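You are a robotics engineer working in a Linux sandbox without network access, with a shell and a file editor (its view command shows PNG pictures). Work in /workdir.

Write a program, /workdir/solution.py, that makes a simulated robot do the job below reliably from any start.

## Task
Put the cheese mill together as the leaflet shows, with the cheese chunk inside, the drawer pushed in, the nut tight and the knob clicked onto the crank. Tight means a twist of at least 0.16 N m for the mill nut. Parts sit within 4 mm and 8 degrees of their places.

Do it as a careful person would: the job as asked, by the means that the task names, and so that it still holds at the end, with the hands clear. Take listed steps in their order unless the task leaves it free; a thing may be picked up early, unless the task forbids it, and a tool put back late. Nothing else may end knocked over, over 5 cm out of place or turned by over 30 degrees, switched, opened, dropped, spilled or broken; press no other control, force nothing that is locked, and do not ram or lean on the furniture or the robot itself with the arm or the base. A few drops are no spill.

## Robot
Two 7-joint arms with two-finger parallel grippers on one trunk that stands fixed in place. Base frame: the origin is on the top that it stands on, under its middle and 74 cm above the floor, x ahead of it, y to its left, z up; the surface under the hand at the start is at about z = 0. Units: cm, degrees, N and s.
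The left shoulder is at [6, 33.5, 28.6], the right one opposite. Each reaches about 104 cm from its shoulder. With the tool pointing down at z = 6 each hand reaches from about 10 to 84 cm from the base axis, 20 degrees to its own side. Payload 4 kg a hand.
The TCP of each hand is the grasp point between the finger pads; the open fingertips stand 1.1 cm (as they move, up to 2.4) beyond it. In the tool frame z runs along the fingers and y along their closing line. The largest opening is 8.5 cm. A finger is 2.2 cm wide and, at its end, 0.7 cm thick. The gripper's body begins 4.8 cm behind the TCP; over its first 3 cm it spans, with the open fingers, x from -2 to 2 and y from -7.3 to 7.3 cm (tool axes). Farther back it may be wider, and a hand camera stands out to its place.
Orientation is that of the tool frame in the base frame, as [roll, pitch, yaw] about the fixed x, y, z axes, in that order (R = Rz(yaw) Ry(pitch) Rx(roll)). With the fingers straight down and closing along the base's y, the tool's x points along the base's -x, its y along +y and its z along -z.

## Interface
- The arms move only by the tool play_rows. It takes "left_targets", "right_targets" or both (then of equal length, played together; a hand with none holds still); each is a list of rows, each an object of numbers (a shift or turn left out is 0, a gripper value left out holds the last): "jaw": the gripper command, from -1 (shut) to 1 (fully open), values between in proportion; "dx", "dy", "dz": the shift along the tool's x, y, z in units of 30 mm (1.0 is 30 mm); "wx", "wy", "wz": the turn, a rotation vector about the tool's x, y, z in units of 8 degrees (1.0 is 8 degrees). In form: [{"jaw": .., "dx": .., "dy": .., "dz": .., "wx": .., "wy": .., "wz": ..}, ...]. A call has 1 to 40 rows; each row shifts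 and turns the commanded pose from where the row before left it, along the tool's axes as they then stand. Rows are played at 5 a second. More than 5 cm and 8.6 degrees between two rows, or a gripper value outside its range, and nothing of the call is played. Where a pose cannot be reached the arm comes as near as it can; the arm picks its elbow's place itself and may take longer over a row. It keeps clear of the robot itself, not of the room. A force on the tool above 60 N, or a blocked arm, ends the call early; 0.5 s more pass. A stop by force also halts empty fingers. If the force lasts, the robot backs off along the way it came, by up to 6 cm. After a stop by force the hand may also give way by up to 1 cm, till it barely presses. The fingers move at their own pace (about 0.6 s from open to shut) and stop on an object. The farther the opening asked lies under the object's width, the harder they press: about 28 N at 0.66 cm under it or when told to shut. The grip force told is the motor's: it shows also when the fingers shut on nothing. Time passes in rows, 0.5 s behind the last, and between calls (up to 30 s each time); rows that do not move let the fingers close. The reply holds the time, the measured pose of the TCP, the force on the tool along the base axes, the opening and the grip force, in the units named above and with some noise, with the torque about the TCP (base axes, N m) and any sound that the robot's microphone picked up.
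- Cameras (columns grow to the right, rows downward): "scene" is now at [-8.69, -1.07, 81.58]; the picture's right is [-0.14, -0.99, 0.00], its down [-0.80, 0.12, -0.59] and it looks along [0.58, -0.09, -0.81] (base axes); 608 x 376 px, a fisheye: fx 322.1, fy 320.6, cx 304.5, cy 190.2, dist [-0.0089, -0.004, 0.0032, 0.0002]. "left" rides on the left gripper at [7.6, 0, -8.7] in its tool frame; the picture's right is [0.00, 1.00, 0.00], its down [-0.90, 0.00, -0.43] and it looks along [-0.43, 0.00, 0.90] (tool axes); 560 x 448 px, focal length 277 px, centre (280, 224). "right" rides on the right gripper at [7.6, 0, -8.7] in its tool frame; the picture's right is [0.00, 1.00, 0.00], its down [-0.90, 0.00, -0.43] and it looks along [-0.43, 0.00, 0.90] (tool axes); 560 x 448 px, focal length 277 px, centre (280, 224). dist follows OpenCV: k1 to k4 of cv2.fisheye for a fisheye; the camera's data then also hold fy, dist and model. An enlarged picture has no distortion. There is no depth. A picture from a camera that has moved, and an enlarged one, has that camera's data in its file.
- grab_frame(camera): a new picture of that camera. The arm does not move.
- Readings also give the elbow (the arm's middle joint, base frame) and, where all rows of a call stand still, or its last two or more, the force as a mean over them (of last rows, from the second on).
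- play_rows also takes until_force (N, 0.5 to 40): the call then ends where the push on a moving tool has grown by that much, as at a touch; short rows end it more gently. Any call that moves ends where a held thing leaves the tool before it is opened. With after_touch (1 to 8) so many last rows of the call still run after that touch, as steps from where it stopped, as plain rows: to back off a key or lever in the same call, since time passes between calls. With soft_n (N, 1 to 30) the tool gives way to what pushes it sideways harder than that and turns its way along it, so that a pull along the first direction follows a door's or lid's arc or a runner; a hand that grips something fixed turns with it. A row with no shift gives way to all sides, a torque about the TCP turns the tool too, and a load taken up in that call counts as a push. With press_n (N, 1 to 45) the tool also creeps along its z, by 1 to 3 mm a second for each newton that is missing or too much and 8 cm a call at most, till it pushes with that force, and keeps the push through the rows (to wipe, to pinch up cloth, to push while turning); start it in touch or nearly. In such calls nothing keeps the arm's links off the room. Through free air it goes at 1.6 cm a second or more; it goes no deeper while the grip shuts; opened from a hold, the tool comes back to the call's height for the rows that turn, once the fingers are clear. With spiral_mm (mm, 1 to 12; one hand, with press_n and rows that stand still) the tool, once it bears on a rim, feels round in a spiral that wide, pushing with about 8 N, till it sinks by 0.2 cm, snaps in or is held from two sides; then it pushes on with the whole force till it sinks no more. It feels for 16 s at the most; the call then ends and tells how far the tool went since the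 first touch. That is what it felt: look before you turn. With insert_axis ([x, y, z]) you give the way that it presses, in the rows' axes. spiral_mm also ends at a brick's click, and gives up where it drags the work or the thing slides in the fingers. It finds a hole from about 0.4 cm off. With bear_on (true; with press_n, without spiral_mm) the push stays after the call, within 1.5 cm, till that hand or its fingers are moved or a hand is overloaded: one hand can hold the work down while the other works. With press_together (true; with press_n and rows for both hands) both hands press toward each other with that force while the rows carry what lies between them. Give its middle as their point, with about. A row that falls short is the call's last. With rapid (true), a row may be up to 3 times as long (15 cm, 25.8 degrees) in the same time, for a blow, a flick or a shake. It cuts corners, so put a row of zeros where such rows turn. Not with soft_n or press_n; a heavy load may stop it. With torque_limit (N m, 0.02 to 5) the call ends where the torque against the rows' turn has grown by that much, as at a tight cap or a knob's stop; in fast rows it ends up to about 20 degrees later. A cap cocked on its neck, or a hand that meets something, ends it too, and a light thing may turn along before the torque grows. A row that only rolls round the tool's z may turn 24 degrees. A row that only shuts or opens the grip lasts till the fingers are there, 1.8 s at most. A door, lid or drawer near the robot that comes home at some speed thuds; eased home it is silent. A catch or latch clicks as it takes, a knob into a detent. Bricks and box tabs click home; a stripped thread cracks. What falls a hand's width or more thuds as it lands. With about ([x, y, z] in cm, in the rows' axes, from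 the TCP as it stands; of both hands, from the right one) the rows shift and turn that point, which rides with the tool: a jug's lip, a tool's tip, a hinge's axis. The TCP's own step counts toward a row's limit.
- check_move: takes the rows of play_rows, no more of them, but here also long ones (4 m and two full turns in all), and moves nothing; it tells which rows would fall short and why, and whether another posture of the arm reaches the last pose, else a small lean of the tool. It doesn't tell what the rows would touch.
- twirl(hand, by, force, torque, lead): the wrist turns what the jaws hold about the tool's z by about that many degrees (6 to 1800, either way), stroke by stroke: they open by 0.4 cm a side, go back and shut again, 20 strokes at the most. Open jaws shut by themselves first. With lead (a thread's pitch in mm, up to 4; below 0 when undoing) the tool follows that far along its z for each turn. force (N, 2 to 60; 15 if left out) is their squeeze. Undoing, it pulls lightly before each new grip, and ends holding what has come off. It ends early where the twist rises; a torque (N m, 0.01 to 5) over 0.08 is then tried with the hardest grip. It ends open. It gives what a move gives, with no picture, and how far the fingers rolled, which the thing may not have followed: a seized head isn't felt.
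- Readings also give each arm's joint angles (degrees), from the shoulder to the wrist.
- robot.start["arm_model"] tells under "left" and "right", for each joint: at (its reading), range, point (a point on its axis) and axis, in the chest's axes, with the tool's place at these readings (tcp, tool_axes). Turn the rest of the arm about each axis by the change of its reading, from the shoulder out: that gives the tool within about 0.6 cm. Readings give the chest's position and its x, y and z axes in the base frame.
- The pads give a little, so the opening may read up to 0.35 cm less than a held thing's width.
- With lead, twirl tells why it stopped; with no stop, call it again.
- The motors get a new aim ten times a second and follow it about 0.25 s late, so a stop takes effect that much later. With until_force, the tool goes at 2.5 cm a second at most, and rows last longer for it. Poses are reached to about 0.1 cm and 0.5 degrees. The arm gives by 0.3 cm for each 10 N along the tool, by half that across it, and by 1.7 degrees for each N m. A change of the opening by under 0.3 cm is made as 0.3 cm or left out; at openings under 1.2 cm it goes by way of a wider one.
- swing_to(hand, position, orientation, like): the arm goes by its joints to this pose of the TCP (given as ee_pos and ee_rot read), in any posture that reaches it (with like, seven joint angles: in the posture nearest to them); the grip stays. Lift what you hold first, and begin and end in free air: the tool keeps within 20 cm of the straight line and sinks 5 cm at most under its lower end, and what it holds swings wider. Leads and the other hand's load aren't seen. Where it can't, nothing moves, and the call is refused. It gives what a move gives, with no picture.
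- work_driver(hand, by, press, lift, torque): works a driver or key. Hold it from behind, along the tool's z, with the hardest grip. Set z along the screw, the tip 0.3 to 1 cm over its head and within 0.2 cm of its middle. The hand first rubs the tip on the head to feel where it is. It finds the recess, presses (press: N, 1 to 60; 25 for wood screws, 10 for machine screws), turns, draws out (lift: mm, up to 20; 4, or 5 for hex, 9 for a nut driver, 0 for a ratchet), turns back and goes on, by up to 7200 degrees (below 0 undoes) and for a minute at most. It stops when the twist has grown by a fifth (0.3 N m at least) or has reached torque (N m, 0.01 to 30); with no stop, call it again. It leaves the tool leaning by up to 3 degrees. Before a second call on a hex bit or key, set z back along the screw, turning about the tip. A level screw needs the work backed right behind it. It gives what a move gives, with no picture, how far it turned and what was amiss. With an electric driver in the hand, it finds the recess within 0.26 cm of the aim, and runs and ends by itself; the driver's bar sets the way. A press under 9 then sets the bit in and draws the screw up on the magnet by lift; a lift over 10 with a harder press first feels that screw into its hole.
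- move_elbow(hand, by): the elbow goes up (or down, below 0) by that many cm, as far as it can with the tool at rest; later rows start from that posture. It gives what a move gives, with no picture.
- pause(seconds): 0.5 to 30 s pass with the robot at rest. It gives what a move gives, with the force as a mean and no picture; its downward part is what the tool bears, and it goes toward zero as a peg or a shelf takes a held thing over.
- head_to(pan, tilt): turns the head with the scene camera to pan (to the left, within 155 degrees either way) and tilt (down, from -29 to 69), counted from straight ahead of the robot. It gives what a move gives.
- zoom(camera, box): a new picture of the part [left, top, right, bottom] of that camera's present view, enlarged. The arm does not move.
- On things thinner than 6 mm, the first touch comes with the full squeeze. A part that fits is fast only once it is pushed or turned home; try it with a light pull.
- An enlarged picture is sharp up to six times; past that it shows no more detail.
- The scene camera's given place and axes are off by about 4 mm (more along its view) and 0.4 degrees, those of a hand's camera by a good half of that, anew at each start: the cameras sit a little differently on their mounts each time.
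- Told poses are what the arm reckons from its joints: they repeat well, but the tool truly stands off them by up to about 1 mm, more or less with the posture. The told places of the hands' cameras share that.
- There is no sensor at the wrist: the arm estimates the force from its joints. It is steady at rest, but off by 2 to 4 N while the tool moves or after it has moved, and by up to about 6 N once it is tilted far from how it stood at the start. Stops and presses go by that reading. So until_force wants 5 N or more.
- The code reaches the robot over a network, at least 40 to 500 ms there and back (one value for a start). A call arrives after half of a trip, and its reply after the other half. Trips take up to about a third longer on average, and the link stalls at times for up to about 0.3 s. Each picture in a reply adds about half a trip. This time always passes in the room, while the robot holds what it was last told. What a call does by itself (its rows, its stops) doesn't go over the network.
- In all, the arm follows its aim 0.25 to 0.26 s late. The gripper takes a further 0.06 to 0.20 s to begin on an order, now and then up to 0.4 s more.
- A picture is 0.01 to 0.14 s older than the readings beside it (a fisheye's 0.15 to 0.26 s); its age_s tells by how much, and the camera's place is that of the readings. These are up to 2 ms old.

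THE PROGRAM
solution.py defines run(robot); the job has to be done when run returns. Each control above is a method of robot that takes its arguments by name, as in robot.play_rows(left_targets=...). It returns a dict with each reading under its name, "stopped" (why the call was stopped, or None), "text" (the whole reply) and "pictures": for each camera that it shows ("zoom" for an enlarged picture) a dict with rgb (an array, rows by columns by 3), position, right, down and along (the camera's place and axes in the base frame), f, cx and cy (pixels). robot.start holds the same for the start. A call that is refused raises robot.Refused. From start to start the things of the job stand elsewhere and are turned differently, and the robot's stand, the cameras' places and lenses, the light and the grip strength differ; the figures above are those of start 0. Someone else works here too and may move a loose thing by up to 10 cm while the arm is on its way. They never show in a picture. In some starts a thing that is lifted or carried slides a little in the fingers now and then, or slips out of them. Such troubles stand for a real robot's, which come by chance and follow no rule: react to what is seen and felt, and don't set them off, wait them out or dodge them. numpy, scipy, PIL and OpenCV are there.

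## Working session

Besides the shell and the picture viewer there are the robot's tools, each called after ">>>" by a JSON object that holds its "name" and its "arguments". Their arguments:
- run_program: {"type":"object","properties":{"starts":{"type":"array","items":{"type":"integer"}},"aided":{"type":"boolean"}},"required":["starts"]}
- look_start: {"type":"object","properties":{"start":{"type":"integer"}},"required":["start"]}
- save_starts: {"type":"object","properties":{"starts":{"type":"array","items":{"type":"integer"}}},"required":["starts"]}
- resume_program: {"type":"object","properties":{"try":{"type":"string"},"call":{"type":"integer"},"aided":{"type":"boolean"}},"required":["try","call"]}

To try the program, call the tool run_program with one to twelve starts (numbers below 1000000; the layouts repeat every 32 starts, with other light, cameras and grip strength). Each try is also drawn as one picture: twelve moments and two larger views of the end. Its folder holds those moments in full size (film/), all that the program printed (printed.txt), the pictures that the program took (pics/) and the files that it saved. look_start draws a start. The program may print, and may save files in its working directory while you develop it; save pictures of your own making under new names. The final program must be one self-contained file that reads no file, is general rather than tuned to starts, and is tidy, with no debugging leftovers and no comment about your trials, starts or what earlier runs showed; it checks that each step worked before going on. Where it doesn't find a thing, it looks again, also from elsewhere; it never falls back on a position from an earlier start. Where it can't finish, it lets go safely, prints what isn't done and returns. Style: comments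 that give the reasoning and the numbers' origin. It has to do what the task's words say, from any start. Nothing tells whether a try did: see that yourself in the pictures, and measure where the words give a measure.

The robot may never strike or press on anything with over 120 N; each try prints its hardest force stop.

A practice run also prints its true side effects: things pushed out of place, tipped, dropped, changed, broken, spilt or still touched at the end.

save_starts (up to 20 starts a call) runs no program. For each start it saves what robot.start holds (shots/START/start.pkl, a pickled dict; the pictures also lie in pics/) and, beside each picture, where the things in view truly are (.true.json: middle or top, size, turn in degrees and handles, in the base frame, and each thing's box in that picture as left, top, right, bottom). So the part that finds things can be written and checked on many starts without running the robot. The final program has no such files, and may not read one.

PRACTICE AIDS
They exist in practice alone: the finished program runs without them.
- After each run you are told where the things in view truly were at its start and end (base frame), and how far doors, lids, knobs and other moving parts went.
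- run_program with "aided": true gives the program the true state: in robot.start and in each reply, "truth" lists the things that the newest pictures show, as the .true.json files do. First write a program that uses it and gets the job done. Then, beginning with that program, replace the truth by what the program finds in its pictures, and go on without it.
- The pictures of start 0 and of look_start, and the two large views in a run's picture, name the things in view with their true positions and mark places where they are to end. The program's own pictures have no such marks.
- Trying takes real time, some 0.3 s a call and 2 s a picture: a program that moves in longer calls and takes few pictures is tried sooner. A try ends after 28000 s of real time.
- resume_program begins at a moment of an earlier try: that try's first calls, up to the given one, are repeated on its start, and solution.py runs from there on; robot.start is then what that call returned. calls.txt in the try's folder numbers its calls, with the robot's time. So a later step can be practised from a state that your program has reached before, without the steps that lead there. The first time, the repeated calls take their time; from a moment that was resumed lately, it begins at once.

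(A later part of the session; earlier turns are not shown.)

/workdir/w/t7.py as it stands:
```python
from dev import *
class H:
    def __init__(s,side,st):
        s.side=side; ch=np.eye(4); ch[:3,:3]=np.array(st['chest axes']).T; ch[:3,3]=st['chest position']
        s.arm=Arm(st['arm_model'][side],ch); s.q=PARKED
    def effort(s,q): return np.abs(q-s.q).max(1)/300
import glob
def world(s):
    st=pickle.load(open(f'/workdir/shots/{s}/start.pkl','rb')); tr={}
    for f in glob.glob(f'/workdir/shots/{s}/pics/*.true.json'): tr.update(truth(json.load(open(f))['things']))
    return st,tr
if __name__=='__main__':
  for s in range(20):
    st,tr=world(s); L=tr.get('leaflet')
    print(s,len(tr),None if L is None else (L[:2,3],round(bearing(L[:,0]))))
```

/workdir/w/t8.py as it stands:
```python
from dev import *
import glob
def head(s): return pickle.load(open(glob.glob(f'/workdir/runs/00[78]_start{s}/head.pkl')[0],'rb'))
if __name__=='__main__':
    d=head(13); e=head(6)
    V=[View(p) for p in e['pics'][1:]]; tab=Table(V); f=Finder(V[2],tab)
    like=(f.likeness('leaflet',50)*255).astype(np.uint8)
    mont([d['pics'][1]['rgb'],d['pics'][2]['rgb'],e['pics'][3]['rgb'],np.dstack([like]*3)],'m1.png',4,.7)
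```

```bash
cd /workdir; cat w/src/f_plan.py w/src/g_hand.py
```

```text
# --------------------------------------------------------------------------------- planning

@dataclass
class Grip:
    """How a part is taken, in its own frame."""
    point: tuple        # the point that lies between the pads
    width: float
    lines: tuple        # directions about z of the closing lines that hold it
    floor: float        # the fingertips stay above this: its flange, or what stands round its seat
    tilts: tuple        # least, best and greatest tilt of the hand at the seat


ANY = tuple(range(0, 360, 15))
# At a tilt of 35 to 45 the camera looks straight down, where errors of height do no harm, and
# the spindle passes in front of the gripper. The nut is screwed and the knob pressed along the tool.
GRIPS = {
    'drawer': Grip((2.6, 0, 2.3), 5.75, (90, 270), 0, (0, 20, 60)),
    'disc': Grip((0, 0, 1.3), 1.6, ANY, 0.15, (35, 45, 60)),
    'cheese': Grip((0, 0, 2.4), 4.1, (90, 270), 1.1, (-20, 35, 60)),
    'barrel': Grip((0, 0, 6.2), 7.4, ANY, 4, (20, 35, 60)),
    'plate': Grip((0, 0, 5.5), 1.5, tuple(range(0, 360, 60)), 4, (0, 20, 60)),
    'lid': Grip((0, 0, 2.2), 4.78, ANY, 1.25, (0, 20, 45)),
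    'crank': Grip((0, 0, 0.8), 2.9, (90, 270), 0, (0, 0, 20)),
    'nut': Grip((0, 0, 1.2), 2.66, ANY, 0, (0, 0, 0)),
    'knob': Grip((0, 0, 2.2), 2.5, ANY, 0, (0, 0, 0)),
}
TILTS = (0, 20, 35, 45, 60, 70, -20, -35)
BITE = 0.9          # the gripped point lies this far behind the fingertips
HOVER = 14          # swings begin and end this far above a part on the table
DRAWER_SLIDE = 5.2  # from a centimetre before the slot to where the fingers must let go ...
DRAWER_PUSH = 3.6   # ... which leaves this much to be pushed
# The cost of a degree of each joint with a part in the hand: joints 5 and 6 tip it.
CARRYING = np.array([1, 1, 1, 1, 3, 3, 1]) / 600
# What to keep from each thing: about twice the error of its place. The leaflet and the wall
# are only known from the head's camera.
MARGINS = {'mill': 0.15, 'leaflet': 3, 'wall': 2.5, 'post': 1.5, 'head': 3, 'left foot': 1, 'right foot': 1}


class Scene:
    """Where the things are believed to be."""

    def __init__(self):
        self.shapes = {**SHAPES, 'mill': MILL, 'leaflet': LEAFLET, 'post': POST, 'head': HEAD,
                       'left foot': ARM_FOOT, 'right foot': ARM_FOOT}
        self.poses = {'post': pose(), 'head': pose()}
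        self.seated, self.table = [], None

    def things(self, but=()):
        return [(self.shapes[name], T) for name, T in self.poses.items() if name not in but]

    def loose(self):
        return [name for name in ORDER if name in self.poses and name not in self.seated]

    def clearance(self, balls, skip=(), target=None):
        """The room that each set of balls has beyond the margins, up to 4; below 0 it collides."""
        points, radii = balls[..., :3].reshape(-1, 3), balls[..., 3].ravel()
        room = np.where(points[:, 2] < radii, -1.0, 4.0)
        for name, T in self.poses.items():
            if name not in skip:
                shape = self.shapes[name]
                margin = 0.05 if name == target or name in self.seated else MARGINS.get(name, 0.5)
                reach = shape.radius + radii + margin + 4
                i = np.flatnonzero(((points - apply(T, shape.middle)) ** 2).sum(1) < reach ** 2)
                room[i] = np.minimum(room[i], shape.distance(T, points[i]) - radii[i] - margin)
        return room.reshape(balls.shape[:-1]).min(-1)


def jaw_room(name):
    """The opening with which a part is approached and let go."""
    return min(GRIPS[name].width + 1.6, WIDEST)


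def grasp_pose(name, T, line, tilt):
    """The hand's pose on a part that lies at T, or None if that closing line is not level."""
    grip, across = GRIPS[name], (T @ pose(yaw=line))[:3, 0]
    if abs(across[2]) > 0.15:
        return None
    point, t = apply(T, grip.point), np.radians(tilt)
    # The lower corner of a tilted pad (2.2 wide) keeps 2.5 mm from the floor.
    floor = T[2, 3] + grip.floor if lean(T) < 20 else 0
    point[2] = max(point[2], floor + 0.25 + BITE * np.cos(t) + 1.1 * abs(np.sin(t)))
    return tool(point, bearing(across) + 90, tilt) @ pose((0, 0, BITE - tip_at(grip.width)))


def path_through(T, *offsets):
    """Poses along straight stretches from T by way of the offsets, reversed so as to end at T."""
    corners = np.array([(0, 0, 0), *offsets], float)
    shifts = [a + (b - a) * k / 5 for a, b in zip(corners, corners[1:]) for k in range(5)] + [corners[-1]]
    return np.array([moved(T, shift) for shift in shifts[::-1]])


def peek_shift(name, T):
    """The level shift, away from the camera's side, that shows the seat beside the held part."""
    back = unit(np.cross(T[:3, 1], [0, 0, 1]))
    return back * ({'crank': 3.5, 'cheese': 2.0}.get(name) or SHAPES[name].corners[:, 0].max() + 1.6)


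def entry_rise(name):
    """How far above its seat a part's underside clears the top of the spindle or the pin."""
    top = PIN_TOP + SEATS['crank'][2, 3] if name == 'knob' else SPINDLE_TOP
    return top + 0.6 - SEATS[name][2, 3]


def seat_path(name, T, mill):
    """The hand's way to the seat, where it has the pose T."""
    if name == 'drawer':
        out = mill[:3, 0] * DRAWER_SLIDE
        return path_through(T, out, out + [0, 0, HOVER])
    up = np.array([0, 0, entry_rise(name)])
    return path_through(T, up, up + peek_shift(name, T) + [0, 0, 1.5])


@dataclass
class Plan:
    hand: object
    line: float
    tilt: float
    pick: np.ndarray        # the posture above the part
    goal: np.ndarray        # the part's pose at the end
    place: np.ndarray       # the posture above that


class Planner:
    def __init__(self, scene, hands):
        self.scene, self.hands = scene, hands

    def room(self, hand, q, balls=None, beside=PARKED, **options):
        """Clearance of the arm, and of the balls at its tool, in each posture: from the things,
        from its own upper arm and from the other arm, which stands in the posture `beside`."""
        T, spine = hand.arm.spine(q)
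        other = next(h for h in self.hands if h is not hand).arm.spine(beside[None])[1][0]
        # The tubes have a radius of 4.6 and the hand of about 8; the rest is a margin.
        body = np.concatenate([spine[:, 4:13], np.full((len(q), 9, 1), 6)], 2)
        if balls is not None:
            body = np.concatenate([body, placed(balls, T)], 1)
        folded = np.linalg.norm(spine[:, :3, None] - spine[:, None, 10:], axis=3).min((1, 2))
        crossed = np.linalg.norm(spine[:, :, None] - other, axis=3).min((1, 2))
        return np.minimum(self.scene.clearance(body, **options), np.minimum(folded - 16, crossed - 16))

    def stations(self, paths, opening, hands, **options):
        """For each hand, the postures from which rows can follow the paths without touching
        anything: their path numbers, costs and joint angles."""
        room = self.scene.clearance(placed(hand_balls(opening), paths), **options).min(1)
        free = np.flatnonzero(room > 0)
        found = {}
        for hand in hands:
            index, start = hand.arm.postures(paths[free, 0])
            index, q = free[index], start
            good, cost, least = np.ones(len(q), bool), np.zeros(len(q)), room[index]
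            for k in np.linspace(0, paths.shape[1] - 1, 4).round().astype(int):
                q, miss = hand.arm.approach(q, paths[index, k], 5 if k else 1)
                good &= (miss < 0.1) & (hand.arm.slack(q).min(1) > 5)
                cost = np.maximum(cost, hand.arm.strain(q))
                least = np.minimum(least, self.room(hand, q, **options))
            good &= least > 0
            found[hand] = index[good], (cost + 0.4 * (2.5 - least).clip(0))[good], start[good]
        return found

    def can_follow(self, hand, path, opening, **options):
        """Whether rows can follow a path from where the hand is."""
        q = [hand.q[None]]
        for T in path:
            q.append(hand.arm.approach(q[-1], T[None], 4)[0])
        q = np.vstack(q[1:])
        return (gap_between(hand.arm.pose_at(q[-1]), path[-1])[0] < 0.1 and hand.arm.slack(q).min() > 2
                and self.room(hand, q, hand_balls(opening), **options).min() > -0.2)

    def routes(self, hand, start, end, balls, **options):
        """Lists of postures between which joint motion keeps 2 cm more than the margins (or what
        the ends keep): the direct way first, then ways by one posture in between."""
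        need = min(2.0, self.room(hand, np.array([start, end]), balls, **options).min()) - 0.4

        def clear(a, b):
            q = np.linspace(a, b, 3 + int(np.abs(b - a).max() / 3))
            return self.room(hand, q, balls, **options).min() > need

        if clear(start, end):
            yield [end]
        middle, random = (start + end) / 2, np.random.default_rng(0)
        vias = middle + random.normal(size=(120, 7)) * random.uniform(8, 45, (120, 1))
        vias = np.vstack([vias, np.linspace(middle, PARKED, 5)[1:]])
        vias = vias[(hand.arm.slack(vias).min(1) > 5) & (self.room(hand, vias, balls, **options) > 2)]
        for via in sorted(vias, key=lambda q: np.abs(q - middle).sum()):
            if clear(start, via) and clear(via, end):
                yield [via, end]

    def reach(self, paths, opening, hands, costs=None, **options):
        """The cheapest (hand, path, posture) for an empty hand, or None."""
        choices = []
        for hand, (index, cost, q) in self.stations(np.array(paths), opening, hands, **options).items():
            cost = cost + hand.effort(q) + (0 if costs is None else np.array(costs)[index])
            choices += [(c, hand, paths[i], posture) for c, i, posture in zip(cost, index, q)]
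        return min(choices, key=lambda c: c[0])[1:] if choices else None

    def transfer(self, name, T, goals, to_seat, skip=()):
        """The cheapest plan that takes a part from T to one of the goals in one grasp, or None."""
        grip, opening = GRIPS[name], jaw_room(name)
        least, best, most = grip.tilts if to_seat else (-40, 0, 75)
        grasps, ends, pairs = [], {}, []
        for line, tilt in itertools.product(grip.lines, TILTS):
            G = grasp_pose(name, T, line, tilt)
            if G is None:
                continue
            known = len(pairs)
            for goal in goals:
                E = goal @ inv(T) @ G
                end_tilt = np.degrees(np.arctan2(E[2, 0], -E[2, 2]))
                if least - 3 < end_tilt < most + 3 and abs(E[2, 1]) < 0.1:
                    k = ends.setdefault(tuple(np.round(E[:3].ravel(), 2)), (len(ends), E))[0]
                    pairs.append((len(grasps), k, abs(end_tilt - best) / 40 + 0.3 * (tilt < 0), goal))
            if len(pairs) > known:
                grasps.append((line, tilt, G))
        if not pairs:
            return None
        mill, up = self.scene.poses['mill'], (0, 0, HOVER)
        picks = self.stations(np.array([path_through(G, up) for *_, G in grasps]), opening, self.hands,
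                              target=name, skip=skip)
        paths = [seat_path(name, E, mill) if to_seat else path_through(E, up) for _, E in ends.values()]
        places = self.stations(np.array(paths), opening, [h for h in self.hands if len(picks[h][0])],
                               skip=[name, *skip])
        table, number = np.full((len(grasps), len(ends)), np.inf), np.zeros((len(grasps), len(ends)), int)
        for n, (i, k, cost, _) in enumerate(pairs):
            table[i, k], number[i, k] = cost, n
        choices = []
        for hand, (k, end_cost, end) in places.items():
            i, cost, start = picks[hand]
            total = (table[np.ix_(i, k)] + (cost + hand.effort(start))[:, None] + end_cost
                     + np.abs(start[:, None] - end) @ CARRYING)
            for a, b in zip(*np.unravel_index(np.argsort(total, None)[:6], total.shape)):
                if total[a, b] < np.inf:
                    choices.append((total[a, b], hand, i[a], start[a], pairs[number[i[a], k[b]]][3], end[b]))
        for _, hand, i, start, goal, end in sorted(choices, key=lambda c: c[0]):
            line, tilt, G = grasps[i]
            balls = np.vstack([hand_balls(grip.width), load_balls(name, inv(G) @ T)])
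            if any(self.routes(hand, start, end, balls, skip=[name, *skip])):
                return Plan(hand, line, tilt, start, goal, end)
        return None


# ------------------------------------------------------------------------- working one hand

CAMERA = pose((7.6, 0, -8.7), pitch=-25.5) @ pose(yaw=90)   # right, down, along in the tool frame
TOUCH = 7           # N; the force reading is off by up to 4 N while the arm moves


class Hand:
    """One arm's controls, with its latest readings."""

    def __init__(self, robot, side, chest):
        self.robot, self.side = robot, side
        self.arm = Arm(robot.start['arm_model'][side], chest)
        self.mount = np.eye(4)      # the error of the camera's told place, in the tool frame
        self.calibrated = False
        self.holds, self.in_hand = None, None
        self.read(robot.start)
        self.aim = self.pose

    def read(self, reply):
        roll, pitch, yaw = reply[f'{self.side}_ee_rot']
        self.pose = pose(reply[f'{self.side}_ee_pos'], yaw, pitch, roll)
        self.q = np.array(reply[f'{self.side}_joint angles'], float)
        self.force = np.array(reply[f'{self.side}_contact_force'], float)
        self.opening = reply[f'{self.side}_opening']
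        return reply

    def call(self, control, **arguments):
        return self.read(getattr(self.robot, control)(**arguments))

    def play(self, rows, **options):
        """Play any number of rows; gives the last reply."""
        for first in range(0, len(rows), 40):
            reply = self.call('play_rows', **{f'{self.side}_targets': rows[first:first + 40]}, **options)
            if reply['stopped']:
                break
        return reply

    def line(self, target, step=2.0, **options):
        """Go straight to a pose in rows of `step` cm and at most 5 degrees."""
        start = self.pose.copy()
        # The wrist sticks within 0.4 degrees of its aim; correcting that would only shake it.
        if gap_between(start, self.aim)[1] < 1:
            start[:3, :3] = self.aim[:3, :3]
        self.aim = target
        length, angle = gap_between(start, target)
        count = int(np.ceil(max(length / step, angle / 5, 1)))
        turn = twist_between(start, target)[3:] / count
        shift = (target[:3, 3] - start[:3, 3]) / count
        rows = []
        for k in range(count):
            axes = twisted(start, np.r_[0, 0, 0, k * turn])[:3, :3]
            values = np.r_[shift @ axes / 3, np.degrees(turn) / 8]
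            rows.append(dict(zip(('dx', 'dy', 'dz', 'wx', 'wy', 'wz'), map(float, values))))
        return self.play(rows, **options)

    def go(self, target, step=2.0):
        """Go to a pose through free air."""
        reply = self.line(target, step)
        length = gap_between(self.pose, target)[0]
        if reply['stopped'] or length > 1:
            raise Trouble(f'the {self.side} arm stopped {length:.1f} cm short: {reply["stopped"]}')

    def settle(self, target, point=(0, 0, 0), within=0.04):
        """Bring a point that rides with the tool onto the vertical through its target. The
        joints stick and slip by about 1 mm, so only part of each miss is made up."""
        for _ in range(6):
            miss = apply(target, point) - apply(self.pose, point)
            if np.linalg.norm(miss * [1, 1, 0.4]) < within:
                break
            self.line(moved(target, self.pose[:3, 3] + 0.7 * miss - target[:3, 3]))

    def jaw(self, opening):
        self.play([{'jaw': float(np.clip(2 * opening / WIDEST - 1, -1, 1))}])

    def swing(self, end):
        """Go by the joints to a posture. The robot wants the tool to stay within 20 cm of the
        straight line and to sink by 5 cm at most, so a longer arc is made in halves."""
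        start = self.q
        way = self.arm.forward(np.linspace(start, end, 15))[0][:, :3, 3]
        bulge = np.linalg.norm(way - np.linspace(way[0], way[-1], 15), axis=1).max()
        if bulge > 14 or way[:, 2].min() < min(way[0, 2], way[-1, 2]) - 3:
            self.swing((start + end) / 2)
            self.swing(end)
            return
        T = self.arm.pose_at(end)
        angles = Rotation.from_matrix(T[:3, :3]).as_euler('xyz', degrees=True)
        try:
            reply = self.call('swing_to', hand=self.side, position=T[:3, 3].tolist(),
                              orientation=angles.tolist(), like=end.tolist())
        except self.robot.Refused as refusal:
            raise Barred(f'the {self.side} arm refused a swing: {refusal}') from None
        self.aim = T
        if reply['stopped'] or np.abs(self.q - end).max() > 12:
            raise Trouble(f'the {self.side} arm did not end its swing: {reply["stopped"]}')

    def effort(self, postures):
        """A cost for the way to each posture."""
        return np.abs(postures - self.q).max(1) / 300

    def balls(self):
        balls = hand_balls(self.opening)
        return np.vstack([balls, load_balls(self.holds, self.in_hand)]) if self.holds else balls

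    def look(self, point=None, radius=None):
        """A picture from the hand's camera: all of it, or enlarged around a point."""
        if point is None:
            picture = self.robot.grab_frame(camera=self.side)['pictures'][self.side]
        else:
            x, y, depth = apply(inv(self.pose @ CAMERA), point)
            box = window(np.array([280, 224]) + 277 * np.array([x, y]) / depth, 277 * radius / depth, (560, 448))
            picture = self.robot.zoom(camera=self.side, box=box)['pictures']['zoom']
        return View(picture, self.pose @ self.mount @ inv(self.pose), [(finger_shape(self.opening), self.pose)])


def window(centre, radius, size):
    """A zoom box of the picture's proportions that holds a circle; pictures are sharp up to 6 times."""
    size = np.array(size)
    half = size / size.min() * np.clip(radius, size.min() / 12, size.min() / 2)
    centre = np.clip(centre, half, size - half)
    return [int(round(v)) for v in (*(centre - half), *(centre + half))]


def mount_error(tools, fits):
    """The error of a hand camera's told place, and the mill's pose, from fits of the mill in
    pictures taken at several rolls of the hand: the error turns with the hand, the mill does not."""
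    first = fits[0].pose
    upright = pose((*first[:2, 3], 0), bearing(first[:, 0]))
    # The task gives the camera's error as about 2 mm and 0.2 degrees; the mill stands on z = 0.
    sigma = np.r_[[0.2] * 3, np.radians([0.2] * 3), 10, 10, 0.03, np.radians([0.15, 0.15, 20])]
    roots = [np.linalg.cholesky(fit.info + 1e-6 * np.eye(6)).T for fit in fits]

    def unpack(x):
        return twisted(CAMERA, x[:6]) @ inv(CAMERA), twisted(upright, x[6:])

    def misses(x):
        mount, mill = unpack(x)
        return np.concatenate([x / sigma] + [root @ twist_between(fit.pose, T @ inv(mount) @ inv(T) @ mill)
                                             for T, fit, root in zip(tools, fits, roots)])

    return unpack(least_squares(misses, np.zeros(12), x_scale=sigma).x)
```

```bash
cd /workdir; cat w/src/h_survey.py w/src/i_job.py; cat w/devrun.py w/lg.sh w/build.sh
```

```text
# ------------------------------------------------------------------- keeping track of things

# Parts of the head's fisheye picture (608 x 376) that, enlarged, cover the table before it.
HEAD_BOXES = ([70, 60, 370, 360], [240, 60, 540, 360], [190, 30, 420, 260])
SURE = 0.55         # a fit counts when this share of its outline lies on edges in the picture


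def middle_of(name, T):
    return apply(T, SHAPES[name].middle)


def turns_of(name, both_ways):
    """The turns worth trying when a part is fitted again."""
    if name == 'knob' or name in PERIOD:
        return (0, -8, 8) + ((180, 172, 188) if both_ways and name != 'plate' else ())
    return (0,)


def claim(candidates, taken):
    """Give each name its best candidate, the surest first, so that no spot is given twice."""
    chosen = {}
    for _, name, T in sorted(candidates, key=lambda c: -c[0]):
        others = {**taken, **chosen}
        if name not in chosen and all(
                np.linalg.norm((middle_of(name, T) - middle_of(other, U))[:2]) > 2.5 for other, U in others.items()):
            chosen[name] = T
    return chosen


class Workplace:
    """The two hands and the head, with what they know of the table."""

    def __init__(self, robot):
        self.robot, self.scene = robot, Scene()
        chest = np.eye(4)
        chest[:3] = np.c_[np.transpose(robot.start['chest axes']), robot.start['chest position']]
        self.hands = [Hand(robot, side, chest) for side in ('left', 'right')]
        for hand in self.hands:
            self.scene.poses[f'{hand.side} foot'] = pose((*hand.arm.points[0, :2], 0))
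        self.planner = Planner(self.scene, self.hands)

    def travel(self, hand, q):
        """Bring a hand to a posture, with the other one folded away."""
        other = next(h for h in self.hands if h is not hand)
        if q is not PARKED:
            self.travel(other, PARKED)
        if np.abs(hand.q - q).max() < 3:
            return
        for skipped in (0, 1, 4, 9, 16):
            route = next(itertools.islice(self.planner.routes(hand, hand.q, q, hand.balls(), beside=other.q),
                                          skipped, None), None)
            if route is None:
                break
            try:
                for posture in route:
                    hand.swing(posture)
                return
            except Barred:
                continue
        raise Trouble(f'there is no free way for the {hand.side} arm')

    def head_views(self, pan, tilt):
        for hand in self.hands:
            self.travel(hand, PARKED)
        self.robot.head_to(pan=pan, tilt=tilt)
        return [self.head_zoom(box) for box in HEAD_BOXES]

    def head_zoom(self, box):
        arms = [link for hand in self.hands for link in hand.arm.links(hand.q)]
        fixtures = [(self.scene.shapes[n], self.scene.poses[n]) for n in ('post', 'left foot', 'right foot')]
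        return View(self.robot.zoom(camera='scene', box=box)['pictures']['zoom'], blockers=arms + fixtures)

    def find_furniture(self, views):
        """Find the table, the mill, the leaflet and the wall behind it."""
        scene = self.scene
        scene.table = Table(views)
        finders = [Finder(view, scene.table) for view in views]
        for name in ('mill', 'leaflet'):
            shape = scene.shapes[name]
            found = [f for finder in finders for f in finder.find(name, shape, [(pose(), 360)], 3)]
            if name == 'leaflet':
                # It is put up to be read from the mill's side.
                found = [f for f in found if apply(inv(f[1]), scene.poses['mill'][:3, 3])[0] > 0]
            if not found:
                raise Trouble(f'the {name} is not in view')
            T = max(found, key=lambda f: f[0])[1]
            view = max(views, key=lambda v: v.inside(v.project(apply(T, shape.points))).mean() + v.f / 1e4)
            # The mill looks much the same from its four sides.
            turns, reach = ((0, 90, 180, 270), 1) if name == 'mill' else ((0,), 4)
            fits = [locate([view], shape, T @ pose(yaw=turn), reach, (0, -3, 3)) for turn in turns]
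            scene.poses[name] = max(fits, key=lambda f: f.support).pose
        scene.shapes['wall'], scene.poses['wall'] = scene.table.wall_behind(scene.poses['leaflet'])

    def candidates(self, views, names):
        """(score, name, pose) for what looks like the named parts."""
        known = self.scene.things(but=('head', 'wall', *names))
        finders = [Finder(view, self.scene.table, known) for view in views]
        return [(score, name, T) for name in names for finder in finders
                for score, T in finder.find(name, SHAPES[name], [usual_rest(name)]) if score > 0.4]

    def spot(self, views, names):
        """Note where the named parts are, as far as the views show them."""
        if names:
            taken = {name: self.scene.poses[name] for name in self.scene.loose() if name not in names}
            self.scene.poses.update(claim(self.candidates(views, names), taken))

    def watch(self, hand):
        """Check the loose parts that the hand's camera shows well; any of them may have been moved."""
        view, doubtful = hand.look(), self.missing()
        for name in self.scene.loose():
            shape, T = SHAPES[name], self.scene.poses[name]
            others = self.scene.things(but=(name, 'head'))
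            shown = len(seen_edges(view, shape, T, others)) / len(shape.edges(T, view.eye))
            if shown > 0.6 and np.linalg.norm(T[:3, 3] - view.eye) < 45:
                fit = locate([view], shape, T, 2, turns_of(name, True), others)
                if fit.support > SURE:
                    self.scene.poses[name] = fit.pose
                else:
                    doubtful.append(name)
        self.spot([view], doubtful)

    def search_for(self, name):
        """Look for a part that is not where it was: with the head, then with the hands from
        above those stretches of the table that the arms' feet or tall things hide."""
        scene = self.scene
        scene.poses.pop(name, None)
        self.spot(self.head_views(0, 58), self.missing())
        half = scene.table.half
        grid = itertools.product(*(np.linspace(18 - h, h - 18, int(np.ceil(h / 17))) for h in half))
        spots = apply(scene.table.pose, [(x, y, 30) for x, y in grid])
        for spot in sorted(spots, key=lambda p: np.linalg.norm(p - scene.poses['mill'][:3, 3])):
            if name in scene.poses:
                return
            views = [tool(spot - back * pose(yaw=heading)[:3, 0], heading, tilt)[None]
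                     for heading in range(0, 360, 45) for tilt, back in ((25, 0), (55, 20))]
            choice = self.planner.reach(views, WIDEST, self.hands, [0, 1] * 8)
            if choice:
                choice[0].jaw(WIDEST)
                self.travel(choice[0], choice[2])
                self.watch(choice[0])
        if name not in scene.poses:
            raise Trouble(f'the {name} is nowhere to be seen')

    def missing(self):
        return [name for name in ORDER if name not in self.scene.poses]

    def survey(self):
        # The hands start low over the table; no thing on it is over 27 cm high.
        for hand in self.hands:
            hand.go(raised(hand.pose, max(40 - hand.pose[2, 3], 0)))
        views = self.head_views(0, 58)
        self.find_furniture(views)
        self.spot(views, ORDER)

    def calibrate(self, hand):
        """Measure the mill, and the error of the hand's camera, from three sides."""
        above = self.scene.poses['mill'][:3, 3] + [0, 0, SPINDLE_TOP + 7]
        paths = [np.array([tool(above, heading + roll) for roll in (-90, -45, 0, 45, 90, 45, 0)])
                 for heading in range(0, 360, 30)]
        choice = self.planner.reach(paths, WIDEST, [hand])
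        if choice is None:
            raise Trouble(f'the {hand.side} hand cannot look at the mill')
        _, path, q = choice
        hand.jaw(WIDEST)
        self.travel(hand, q)
        hand.mount, tools, fits = np.eye(4), [], []
        for T in path[:5:2]:
            hand.go(T)
            mill, others = self.scene.poses['mill'], self.scene.things(but=('mill', 'head'))
            view = hand.look(apply(mill, (1, 0, 5)), 11)
            fit = locate([view], MILL, mill, 1.5, (0, -2, 2), others, height=0.3, tip=0.5)
            if fit.support < SURE:
                raise Trouble('the mill is not where the head saw it')
            tools.append(hand.pose)
            fits.append(fit)
        hand.mount, self.scene.poses['mill'] = mount_error(tools, fits)
        hand.calibrated = True

    def inspect(self, hand, name, reach, both_ways=False):
        """Fit a part on the table in an enlarged picture."""
        shape, T = SHAPES[name], self.scene.poses[name]
        view = hand.look(middle_of(name, T), shape.radius + reach + 0.3)
        return locate([view], shape, T, reach, turns_of(name, both_ways), self.scene.things(but=(name, 'head')))


# ---------------------------------------------------------------------------------- the job

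SPINDLE = Shape(turned((0.39, SPINDLE_TOP - 3), (0.39, SPINDLE_TOP - 0.15), (0.3, SPINDLE_TOP)))
# The room that the drawer and the fingers need in front of the slot, in the mill's frame.
LANE = Shape(block(4, 17, -6, 6, 0, 8))


def spins_of(name):
    return range(0, 360, PERIOD.get(name, 15))


def fit_held(view, name, T, hand_pose):
    """Fit a held part that was last known at T. Between flat pads it can slide along them and
    swing about the closing line; the fit allows for that only where the picture asks for it."""
    shape = SHAPES[name]
    pads = pose(apply(T, GRIPS[name].point))
    pads[:3, :3] = hand_pose[:3, :3] @ pose(roll=90)[:3, :3]
    still = refine([view], shape, T, looseness(T, level=0.1, height=0.05, tip=0.5, turn=3), 0.25)
    starts = [T] + search(view, shape, raised(T, -0.5), 1.2, range(-24, 25, 6), frame=pads)
    slid = max((refine([view], shape, U, looseness(U, 0.5, 0.1, 1.5, 6, pads[:3, :3]), 0.25) for U in starts),
               key=lambda f: f.support)
    return slid if slid.support > still.support + 0.07 else still


class Job(Workplace):

    def seat_goals(self, name):
        """The poses in which the part may leave the hand at the mill."""
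        seat = self.scene.poses['mill'] @ SEATS[name] @ pose((DRAWER_PUSH * (name == 'drawer'), 0, 0))
        return [seat @ pose(yaw=spin) for spin in spins_of(name)]

    def plan_to_seat(self, name, T):
        return self.planner.transfer(name, T, self.seat_goals(name), to_seat=True)

    def plan_aside(self, name):
        """A plan that stands the part on a free spot from which one grasp takes it to its seat."""
        scene = self.scene
        T, mill = scene.poses[name], scene.poses['mill']
        spots = apply(mill, [(x, y, 0) for radius in (17, 22, 27, 33) for x, y in ring(radius, 20)])
        column = np.array([(0, 0, z, 0) for z in (1, 8, 16, 24)]) + np.c_[spots, np.zeros(len(spots))][:, None]
        room = np.min([shape.distance(U, column[..., :3]).min(1) for shape, U in scene.things(but=[name])]
                      + [scene.table.margin(spots)], 0)
        if 'drawer' not in scene.seated:
            room = np.minimum(room, LANE.distance(mill, spots) + 2)
        cost = (np.linalg.norm(spots - mill[:3, 3], axis=1) / 10 + np.linalg.norm(spots - T[:3, 3], axis=1) / 20
                - room.clip(None, 10))
        order = [i for i in np.argsort(cost) if room[i] > SHAPES[name].radius + 3]
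        for spot in spots[order[:14]]:
            rests = [pose(spot, yaw) @ resting(name) for yaw in range(0, 360, 45 if name in PERIOD else 15)]
            if name in PERIOD and name != 'plate':
                rests = [rest for rest in rests if self.plan_to_seat(name, rest)]
            elif not self.plan_to_seat(name, rests[0]):
                continue
            plan = self.planner.transfer(name, T, rests, to_seat=False)
            if plan:
                return plan
        return None

    def take(self, name, plan):
        """Look at the part, grip it and lift it. False if it lies otherwise than planned."""
        scene, hand, grip = self.scene, plan.hand, GRIPS[name]
        planned = scene.poses[name]
        if not hand.calibrated:
            self.calibrate(hand)
        hand.jaw(WIDEST)
        self.travel(hand, plan.pick)
        self.watch(hand)
        fit = self.inspect(hand, name, 1, both_ways=True)
        if fit.support < SURE:
            del scene.poses[name]
            return False
        scene.poses[name] = fit.pose
        G = grasp_pose(name, fit.pose, plan.line, plan.tilt)
        length, angle = gap_between(planned, fit.pose)
        path = path_through(G, (0, 0, HOVER))
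        if length > 3 or angle > 20 or not self.planner.can_follow(hand, path, jaw_room(name), target=name):
            return False

        # A last look from just above it, where a camera's error of angle counts least.
        top = apply(fit.pose, SHAPES[name].corners)[:, 2].max()
        rise = top + 2.5 - apply(G, (0, 0, tip_at(WIDEST)))[2]
        hand.go(raised(G, max(rise, 7)))
        hand.jaw(jaw_room(name))
        hand.go(raised(G, rise))
        fit = self.inspect(hand, name, 0.5)
        if fit.support < SURE or gap_between(fit.pose, scene.poses[name])[0] > 0.6:
            hand.go(path[0])
            return False
        scene.poses[name] = fit.pose
        G = grasp_pose(name, fit.pose, plan.line, plan.tilt)
        hand.go(raised(G, rise - 0.8))
        if hand.line(G, 0.4, until_force=TOUCH + 2)['stopped']:
            hand.go(path[0])
            return False
        hand.settle(G, within=0.06)
        hand.jaw(0)
        if abs(hand.opening - grip.width + 0.1) > 0.4:
            hand.jaw(jaw_room(name))
            hand.go(path[0])
            return False
        # The fingers push the part to their middle.
        in_hand = inv(hand.pose) @ fit.pose
        hand.holds, hand.in_hand = name, moved(in_hand, [0, -apply(in_hand, grip.point)[1], 0])
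        del scene.poses[name]
        hand.go(path[0])
        return True

    def see_load(self, hand):
        """Measure how the part sits between the fingers."""
        name, T = hand.holds, hand.pose @ hand.in_hand
        view = hand.look(middle_of(name, T) - [0, 0, 0.3], SHAPES[name].radius + 0.8)
        fit = fit_held(view, name, T, hand.pose)
        if fit.support < SURE:
            raise Trouble(f'the {name} is not seen between the fingers')
        hand.in_hand = inv(hand.pose) @ fit.pose

    def see_seat(self, hand, name):
        """The part's seat, from the thing that guides it, in the same camera that saw the part."""
        scene = self.scene
        guide = {'drawer': 'mill', 'lid': 'plate', 'crank': 'plate', 'knob': 'crank'}.get(name)
        shape, T = (scene.shapes[guide], scene.poses[guide]) if guide else (SPINDLE, scene.poses['mill'])
        point, radius = {'mill': ((4, 0, 3), 8), 'plate': ((0, 0, 6), 2), 'crank': ((PIN_AT - 1, 0, 1), 3),
                         None: ((0, 0, SPINDLE_TOP - 0.5), 1.5)}[guide]
        view = hand.look(apply(T, point), radius)
        others = scene.things(but=(guide or 'mill', 'head')) + [(SHAPES[name], hand.pose @ hand.in_hand)]
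        fit = locate([view], shape, T, 0.4, others=others, turn=3 if guide in ORDER else 0.1)
        if fit.support < SURE:
            raise Trouble(f'the seat of the {name} is not seen')
        return fit.pose @ (inv(SEATS[guide]) if guide in ORDER else np.eye(4)) @ SEATS[name]

    def let_go(self, hand, T):
        name = hand.holds
        hand.jaw(jaw_room(name))
        hand.holds, self.scene.poses[name] = None, T

    def set_down(self, plan):
        hand, name = plan.hand, plan.hand.holds
        self.travel(hand, plan.place)
        self.see_load(hand)
        E = plan.goal @ inv(hand.in_hand)
        hand.go(raised(E, 1))
        hand.line(raised(E, -0.25), 0.15, until_force=TOUCH)
        self.let_go(hand, plan.goal)
        hand.go(raised(E, HOVER))

    def insert(self, plan):
        hand, name = plan.hand, plan.hand.holds
        mill = self.scene.poses['mill']
        self.travel(hand, plan.place)
        path = seat_path(name, plan.goal @ inv(hand.in_hand), mill)
        hand.go(raised(path[5], 1.5) if name == 'drawer' else raised(path[0], -1.3))
        self.see_load(hand)
        seat = self.see_seat(hand, name) @ inv(mill @ SEATS[name]) @ plan.goal
        E = seat @ inv(hand.in_hand)
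        if name == 'drawer':
            E = raised(E, 0.12)
            hand.go(moved(E, mill[:3, 0] * DRAWER_SLIDE), 0.5)
            hand.go(moved(E, mill[:3, 0] * (DRAWER_SLIDE - 0.5)), 0.5)
            hand.settle(moved(E, mill[:3, 0] * (DRAWER_SLIDE - 0.5)), apply(hand.in_hand, (-4, 0, 0)))
            hand.line(E, 0.2, until_force=TOUCH)
        else:
            hand.go(raised(E, entry_rise(name)), 1)
            hand.go(raised(E, entry_rise(name) - 0.35))
            hand.settle(raised(E, entry_rise(name) - 0.35), hand.in_hand[:3, 3])
            hand.line(raised(E, -0.3), 0.2, until_force=TOUCH)
        left = (hand.pose @ hand.in_hand)[:3, 3] - seat[:3, 3]
        log(name, 'left', left.round(2))
        if np.linalg.norm(left) > 0.4:
            raise Trouble(f'the {name} stopped {np.linalg.norm(left):.1f} cm short of its seat')
        self.let_go(hand, seat)
        self.scene.seated.append(name)
        hand.go(raised(E, max(entry_rise(name), 6)))

    def push(self, point, direction, length, force):
        """Push on a point with the shut fingertips, over at most `length` cm."""
        down = direction[2] < -0.5
        paths = []
        for heading in range(0, 360, 30) if down else bearing(direction) + np.array([0, 180]):
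            for tilt in (0,) if down else (0, 20, 35):
                T = tool(point, heading, tilt) @ pose((0, 0, -tip_at(0) + (0 if down else 0.8)))
                T = moved(T, direction * (length - (0 if down else 1.2)))
                back = -direction * (length + 1.2)
                paths.append(path_through(T, back, back + [0, 0, 6 if down else HOVER]))
        choice = self.planner.reach(paths, 0, self.hands, skip=['drawer', 'knob'])
        if choice is None:
            raise Trouble('no hand can reach to push')
        hand, path, q = choice
        hand.jaw(0)
        self.travel(hand, q)
        hand.go(path[5])
        reply = hand.line(path[-1], 0.15, until_force=force)
        log(reply['text'][:300])
        log('push left', (path[-1] - hand.pose)[:3, 3].round(2))
        hand.go(path[5])
        hand.go(path[0])

    def move(self, name, aside=False):
        """Take a part to its seat, or only out of the way."""
        for _ in range(8):
            if name not in self.scene.poses:
                self.search_for(name)
            direct = None if aside else self.plan_to_seat(name, self.scene.poses[name])
            plan = direct or self.plan_aside(name)
            if plan is None:
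                raise Trouble(f'no grasp reaches the {name}')
            if self.take(name, plan):
                if direct:
                    return self.insert(plan)
                self.set_down(plan)
                if aside:
                    return None
        raise Trouble(f'the {name} could not be taken')

    def fit(self, name):
        scene = self.scene
        mill = scene.poses['mill']
        if name == 'drawer':
            for other in scene.loose():
                if other != name and LANE.distance(mill, apply(scene.poses[other], SHAPES[other].points)).min() < 0:
                    self.move(other, aside=True)
        self.move(name)
        mill = scene.poses['mill']
        if name == 'drawer':
            self.push(apply(scene.poses[name], (6, 0, 1.7)), -mill[:3, 0], DRAWER_PUSH + 0.6, TOUCH + 3)
            scene.poses[name] = mill @ SEATS[name]


def run(robot):
    job = Job(robot)
    job.survey()
    for name in ORDER:
        job.fit(name)
"""dev wrapper: logs calls and fits, saves the job's state at each step for resume_program"""
import sys,os,pickle,time,traceback,glob,re
os.environ.setdefault('OMP_NUM_THREADS','1')
sys.path.insert(0,'/workdir/w')
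import numpy as np, cv2
import sol as S
from dev import truth,draw
from PIL import Image
cv2.setNumThreads(1)
LOG=None; N=[0]; TRUTH={}
def log(*a):
    print(*a,file=LOG,flush=True)
def f2(v,k=2): return '['+' '.join(f'{x:.{k}f}' for x in v)+']'
def ps(T): return f2(T[:3,3])+' '+f2(S.Rotation.from_matrix(T[:3,:3]).as_euler('xyz',degrees=True),1)
class Proxy:
    def __init__(s,r): s._r=r; s.start=r.start; s.Refused=r.Refused
    def __getattr__(s,n):
        if n.startswith('_'): raise AttributeError(n)
        def f(**k):
            N[0]+=1
            try: r=getattr(s._r,n)(**k)
            except s.Refused as e: log(f'#{N[0]} {n} REFUSED {e}'); raise
            if r.get('truth'): TRUTH.update(truth(r['truth']))
            h=k.get('hand') or ('left' if 'left_targets' in k else 'right' if 'right_targets' in k else None)
            if h and h+'_ee_pos' in r:
                rows=k.get(h+'_targets'); o={a:b for a,b in k.items() if a not in('hand','position','orientation','like','left_targets','right_targets')}
                w=(f"jaw{rows[0]['jaw']:.2f}" if 'jaw' in rows[0] else f'{len(rows)}r') if rows else n
                extra=[l for l in r['text'].split('\n') if l and not re.match(r'(t:|left_|right_|chest|head pan|truth|left joints|right joints)',l)]
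                log(f"#{N[0]} t{r['t']:.0f} {h[0]} {w} {o or ''} {f2(r[h+'_ee_pos'])} {f2(r[h+'_ee_rot'],1)} F{f2(r[h+'_contact_force'],0)} o{r[h+'_opening']}"+(' q'+f2(r[h+'_joint angles'],0) if n=='swing_to' else ''),' | '.join(extra)[:400])
            return r
        return f
depth=[0]; K=[0]
def name_of(shape):
    for n,s in list(S.SHAPES.items())+[(k,v) for k,v in vars(S).items() if isinstance(v,S.Shape)]:
        if s is shape: return n
    return '?'
def wrap_fit(fn,oi):
    def g(views,shape,T,*a,**k):
        depth[0]+=1
        try: r=fn(views,shape,T,*a,**k)
        finally: depth[0]-=1
        caller=sys._getframe(1).f_code.co_name
        if depth[0]==0 and caller not in('find','<listcomp>'):
            n=name_of(shape); d=(r.pose-T)[:3,3]; K[0]+=1
            e=''
            if n in TRUTH and caller in('inspect','watch'): e=' err'+f2(S.middle_of(n,r.pose)-S.middle_of(n,TRUTH[n]))
            log(f'   fit{K[0]} {caller} {n} sup {r.support:.2f} seen {r.seen:.2f} {ps(r.pose)} moved {f2(d)} {S.gap_between(T,r.pose)[1]:.1f}deg'+e)
            if caller!='watch' or r.support<S.SURE:
                others=k.get('others',a[oi] if len(a)>oi else ())
                Image.fromarray(draw(views[0],[(shape,r.pose)],1,others)).save(f'fit{K[0]:03d}_{caller}_{n}.jpg',quality=88)
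                v=views[0]; sl=v._slopes; v._slopes={}
                pickle.dump((v.rgb,v.eye,v.axes,v.f,v.centre,n,T,r.pose,JOB[0] and {h.side:(h.pose,h.opening,h.holds,h.in_hand) for h in JOB[0].hands},JOB[0] and JOB[0].scene.poses),open(f'fit{K[0]:03d}.pkl','wb')); v._slopes=sl
        return r
    return g
S.refine=wrap_fit(S.refine,2); S.locate=wrap_fit(S.locate,2)
JOB=[None]; S.log=log
def save(job,tag):
    st=dict(poses=job.scene.poses,seated=job.scene.seated,table=(job.scene.table.pose,job.scene.table.half),start={k:v for k,v in job.robot.start.items() if k!='pictures'},
            hands=[{k:v for k,v in vars(h).items() if k not in('robot','arm')} for h in job.hands],n=N[0],extra={k:v for k,v in vars(job).items() if k not in('robot','scene','hands','planner')})
    pickle.dump(st,open(f'state_{tag}.pkl','wb')); log(f'== {tag} at call {N[0]} cpu {time.process_time():.0f}')
def restore(robot,path):
    st=pickle.load(open(path,'rb')); robot.start=st['start']; job=S.Job(robot); sc=job.scene
    sc.poses,sc.seated=st['poses'],st['seated']; sc.table=S.Table.__new__(S.Table); sc.table.pose,sc.table.half=st['table']
    sc.shapes['wall']=sc.table.wall_behind(sc.poses['leaflet'])[0]; vars(job).update(st['extra'])
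    for h,d in zip(job.hands,st['hands']): vars(h).update(d)
    N[0]=st['n']; return job
def trace(cls,*names):
    for n in names:
        def mk(fn,n):
            def g(self,*a,**k):
                if n=='fit': save(self,a[0])
                log('>',n,*[x if isinstance(x,str) else (f'{x.hand.side} line {x.line} tilt {x.tilt} goal {ps(x.goal)}' if isinstance(x,S.Plan) else getattr(x,'side','')) for x in a])
                JOB[0]=self
                try: r=fn(self,*a,**k)
                except S.Trouble as e: log('!! Trouble in',n,':',e); raise
                if n=='calibrate': log('   mount',f2(S.twist_between(S.CAMERA,a[0].mount@S.CAMERA)*[1,1,1,57.3,57.3,57.3]),'mill',ps(self.scene.poses['mill']))
                if r is False: log('< False')
                return r
            return g
        if hasattr(cls,n): setattr(cls,n,mk(getattr(cls,n),n))
trace(S.Job,'fit','take','insert','set_down','push','calibrate','search_for','screw','recover','check')
def begin(robot):
    global LOG
    LOG=open('log.txt','w'); return Proxy(robot)
def main(robot,upto=None,resume=None):
    robot=begin(robot)
    try:
        if resume:
            job=restore(robot,resume); first=S.ORDER.index(resume.split('state_')[1][:-4])
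        else:
            job=S.Job(robot); job.survey(); first=0
        for name in S.ORDER[first:S.ORDER.index(upto)+1 if upto else None]: job.fit(name)
        save(job,'end')
    except Exception as e:
        log(traceback.format_exc()); print('EXC',repr(e)[:200])
# usage: lg.sh [run dir or ''] [pattern to start from] [max lines]
d=${1:-$(ls -d /workdir/runs/* | tail -1)}
sed -n "/${2:-.}/,\$p" $d/log.txt | grep -v -E '^ +(File|~|\^|try:|return|self\.|for |raise|hand\.)|^Traceback' | cut -c1-${W:-170} | head -${3:-200}
cd /workdir/w; cat src/*.py > sol.py
```

View /workdir/start0/pics/000_scene.png

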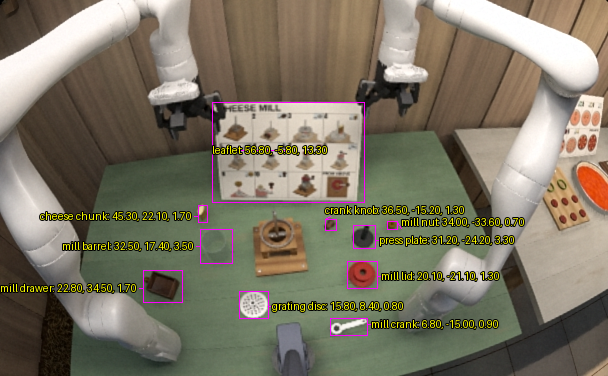

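```bash
cd /workdir; ls runs; cat solution.py; cat runs/014_start*/log.txt | tail -30; cat w/t10.py; cat w/t6.py; cat w/dev.py
```

```text
001_start0
004_start0
005_start0
006_start0
006_start9
007_start0
007_start1
007_start2
007_start3
007_start4
007_start5
007_start6
007_start7
007_start8
007_start9
008_start10
008_start11
008_start12
008_start13
008_start14
008_start15
008_start16
008_start17
008_start18
008_start19
009_start2
010_start2
011_start2
012_start7
013_start7
014_start7
import sys; sys.path.insert(0,'/workdir/w')
import devrun,pickle,numpy as np
from devrun import S,log,f2,ps
def run(robot):
    now=robot.start; P=devrun.begin(robot)
    job=devrun.restore(P,'/workdir/runs/012_start7/state_disc.pkl')
    for h in job.hands: h.read(now); h.aim=h.pose
    def shot(h,p,r):
        v=h.look(p,r); log(ps(devrun.TRUTH['drawer']))
    for tilt,head,at in ((75,30,(20,-7,5)),(75,-30,(20,7,5))):
        c=job.planner.reach([S.path_through(S.tool(at,head,tilt),(0,0,14))],8.5,job.hands); h=c[0]; h.jaw(8.5); job.travel(h,c[2]); h.go(c[1][-1]); shot(h,(28,0,3),5.5); h.go(c[1][0])
#66 t159 l jaw1.00  [20.20 0.04 18.23] [180.0 0.1 179.9] F[-0 1 2] o8.52 
from t7 import *
class Fake:
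    def __init__(s,st): s.start=st
def goals_for(name,mill):
    period=PERIOD.get(name,15)
    return [mill@SEATS[name]@pose((DRAWER_PUSH*(name=='drawer'),0,0),spin) for spin in range(0,360,period)]
for s in map(int,sys.argv[1:]):
    st,_=world(s); P,table,tr=pickle.load(open(f'/tmp/scene{s}.pkl','rb'))
    W=Workplace(Fake(st)); sc=W.scene; sc.poses.update(P); sc.table=table; sc.shapes['wall']=table.wall_behind(P['leaflet'])[0]
    for n in ORDER:
        if n in tr and n in ('cheese','knob'): sc.poses[n]=tr[n]
    for h in W.hands: h.q=PARKED
    line=f'{s}:'; t0=time.time()
    for n in ORDER:
        p=W.planner.transfer(n,sc.poses[n],goals_for(n,P['mill']),True)
        line+=f' {n}:'+('NONE' if p is None else f'{p.hand.side[0]}{p.tilt}')
        sc.poses[n]=P['mill']@SEATS[n]; sc.seated.append(n)
    print(line,round(time.time()-t0,1),flush=True)
from t8 import *
from t7 import world
class Fake:
    def __init__(s,st,d): s.start=st; s.pics=iter(d['pics'][1:])
    def zoom(s,**k): return dict(pictures=dict(zoom=next(s.pics)))
out={}
for s in map(int,sys.argv[1:]):
    t0=time.time(); d=head(s); st,tr=world(s); tr.update(truth(d['truth']))
    W=Workplace(Fake(st,d))
    for h in W.hands: h.q=PARKED
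    V=[W.head_zoom(0) for _ in range(3)]; W.find_furniture(V); t1=time.time(); W.spot(V,ORDER); P=W.scene.poses
    line=f"{s} mill {P['mill'][:2,3]} {bearing(P['mill'][:,0]):.0f} wall {P['wall'][:2,3]}"
    if 'leaflet' in tr: line+=' leaflet %.1f/%.0f'%gap_between(P['leaflet'],tr['leaflet'])
    for n in ORDER:
        if n not in P: line+=f' {n}:MISSING'; continue
        if n not in tr: line+=f' {n}:NOTRUTH'; continue
        e=np.linalg.norm(middle_of(n,P[n])-middle_of(n,tr[n])); k=2 if n=='knob' else 0
        dy=wrap(bearing(P[n][:,k])-bearing(tr[n][:,k]),PERIOD.get(n,360)) if n in ('drawer','cheese','crank','knob') else 0
        if e>1.5 or abs(dy)>10: line+=f' {n}:{e:.1f}/{dy:.0f}'
    print(line,round(t1-t0,1),round(time.time()-t1,1),flush=True)
    pickle.dump((P,W.scene.table,tr),open(f'/tmp/scene{s}.pkl','wb'))
import sys,pickle,json,time,numpy as np,cv2
sys.path.insert(0,'/workdir/w')
import sol as S
from sol import *
from mont import mont
from PIL import Image
np.set_printoptions(precision=2,suppress=True,linewidth=170)
NAMES={'mill drawer':'drawer','grating disc':'disc','cheese chunk':'cheese','mill barrel':'barrel','press plate':'plate','mill lid':'lid','mill crank':'crank','crank knob':'knob','mill nut':'nut','leaflet':'leaflet'}
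def truth(things):
    out={}
    for t in things:
        n=NAMES.get(t['name']); c=np.array(t['centre']); a=t['yaw']
        if n is None: continue
        if n=='leaflet': out[n]=pose([c[0],c[1],0],a-90)@pose([9.65,0,0]); continue
        if n=='drawer': a-=90
        T=pose(c,a,t['tilt'] if n=='knob' else 0); out[n]=T@pose(-SHAPES[n].middle)
    return out
def load(f):
    d=json.load(open(f+'.json')); d['rgb']=np.array(Image.open(f+'.png').convert('RGB')); return d
def draw(view,things,k=1,others=()):
    im=cv2.resize(np.ascontiguousarray(view.rgb),None,fx=k,fy=k,interpolation=cv2.INTER_CUBIC)
    for shape,T in things:
        i=S.seen_edges(view,shape,T,others)
        for u in view.project(apply(T,shape.points[i])):
            x,y=np.round((u+.5)*k-.5).astype(int); im[y:y+2,x:x+2]=(0,255,255)
    return im
```

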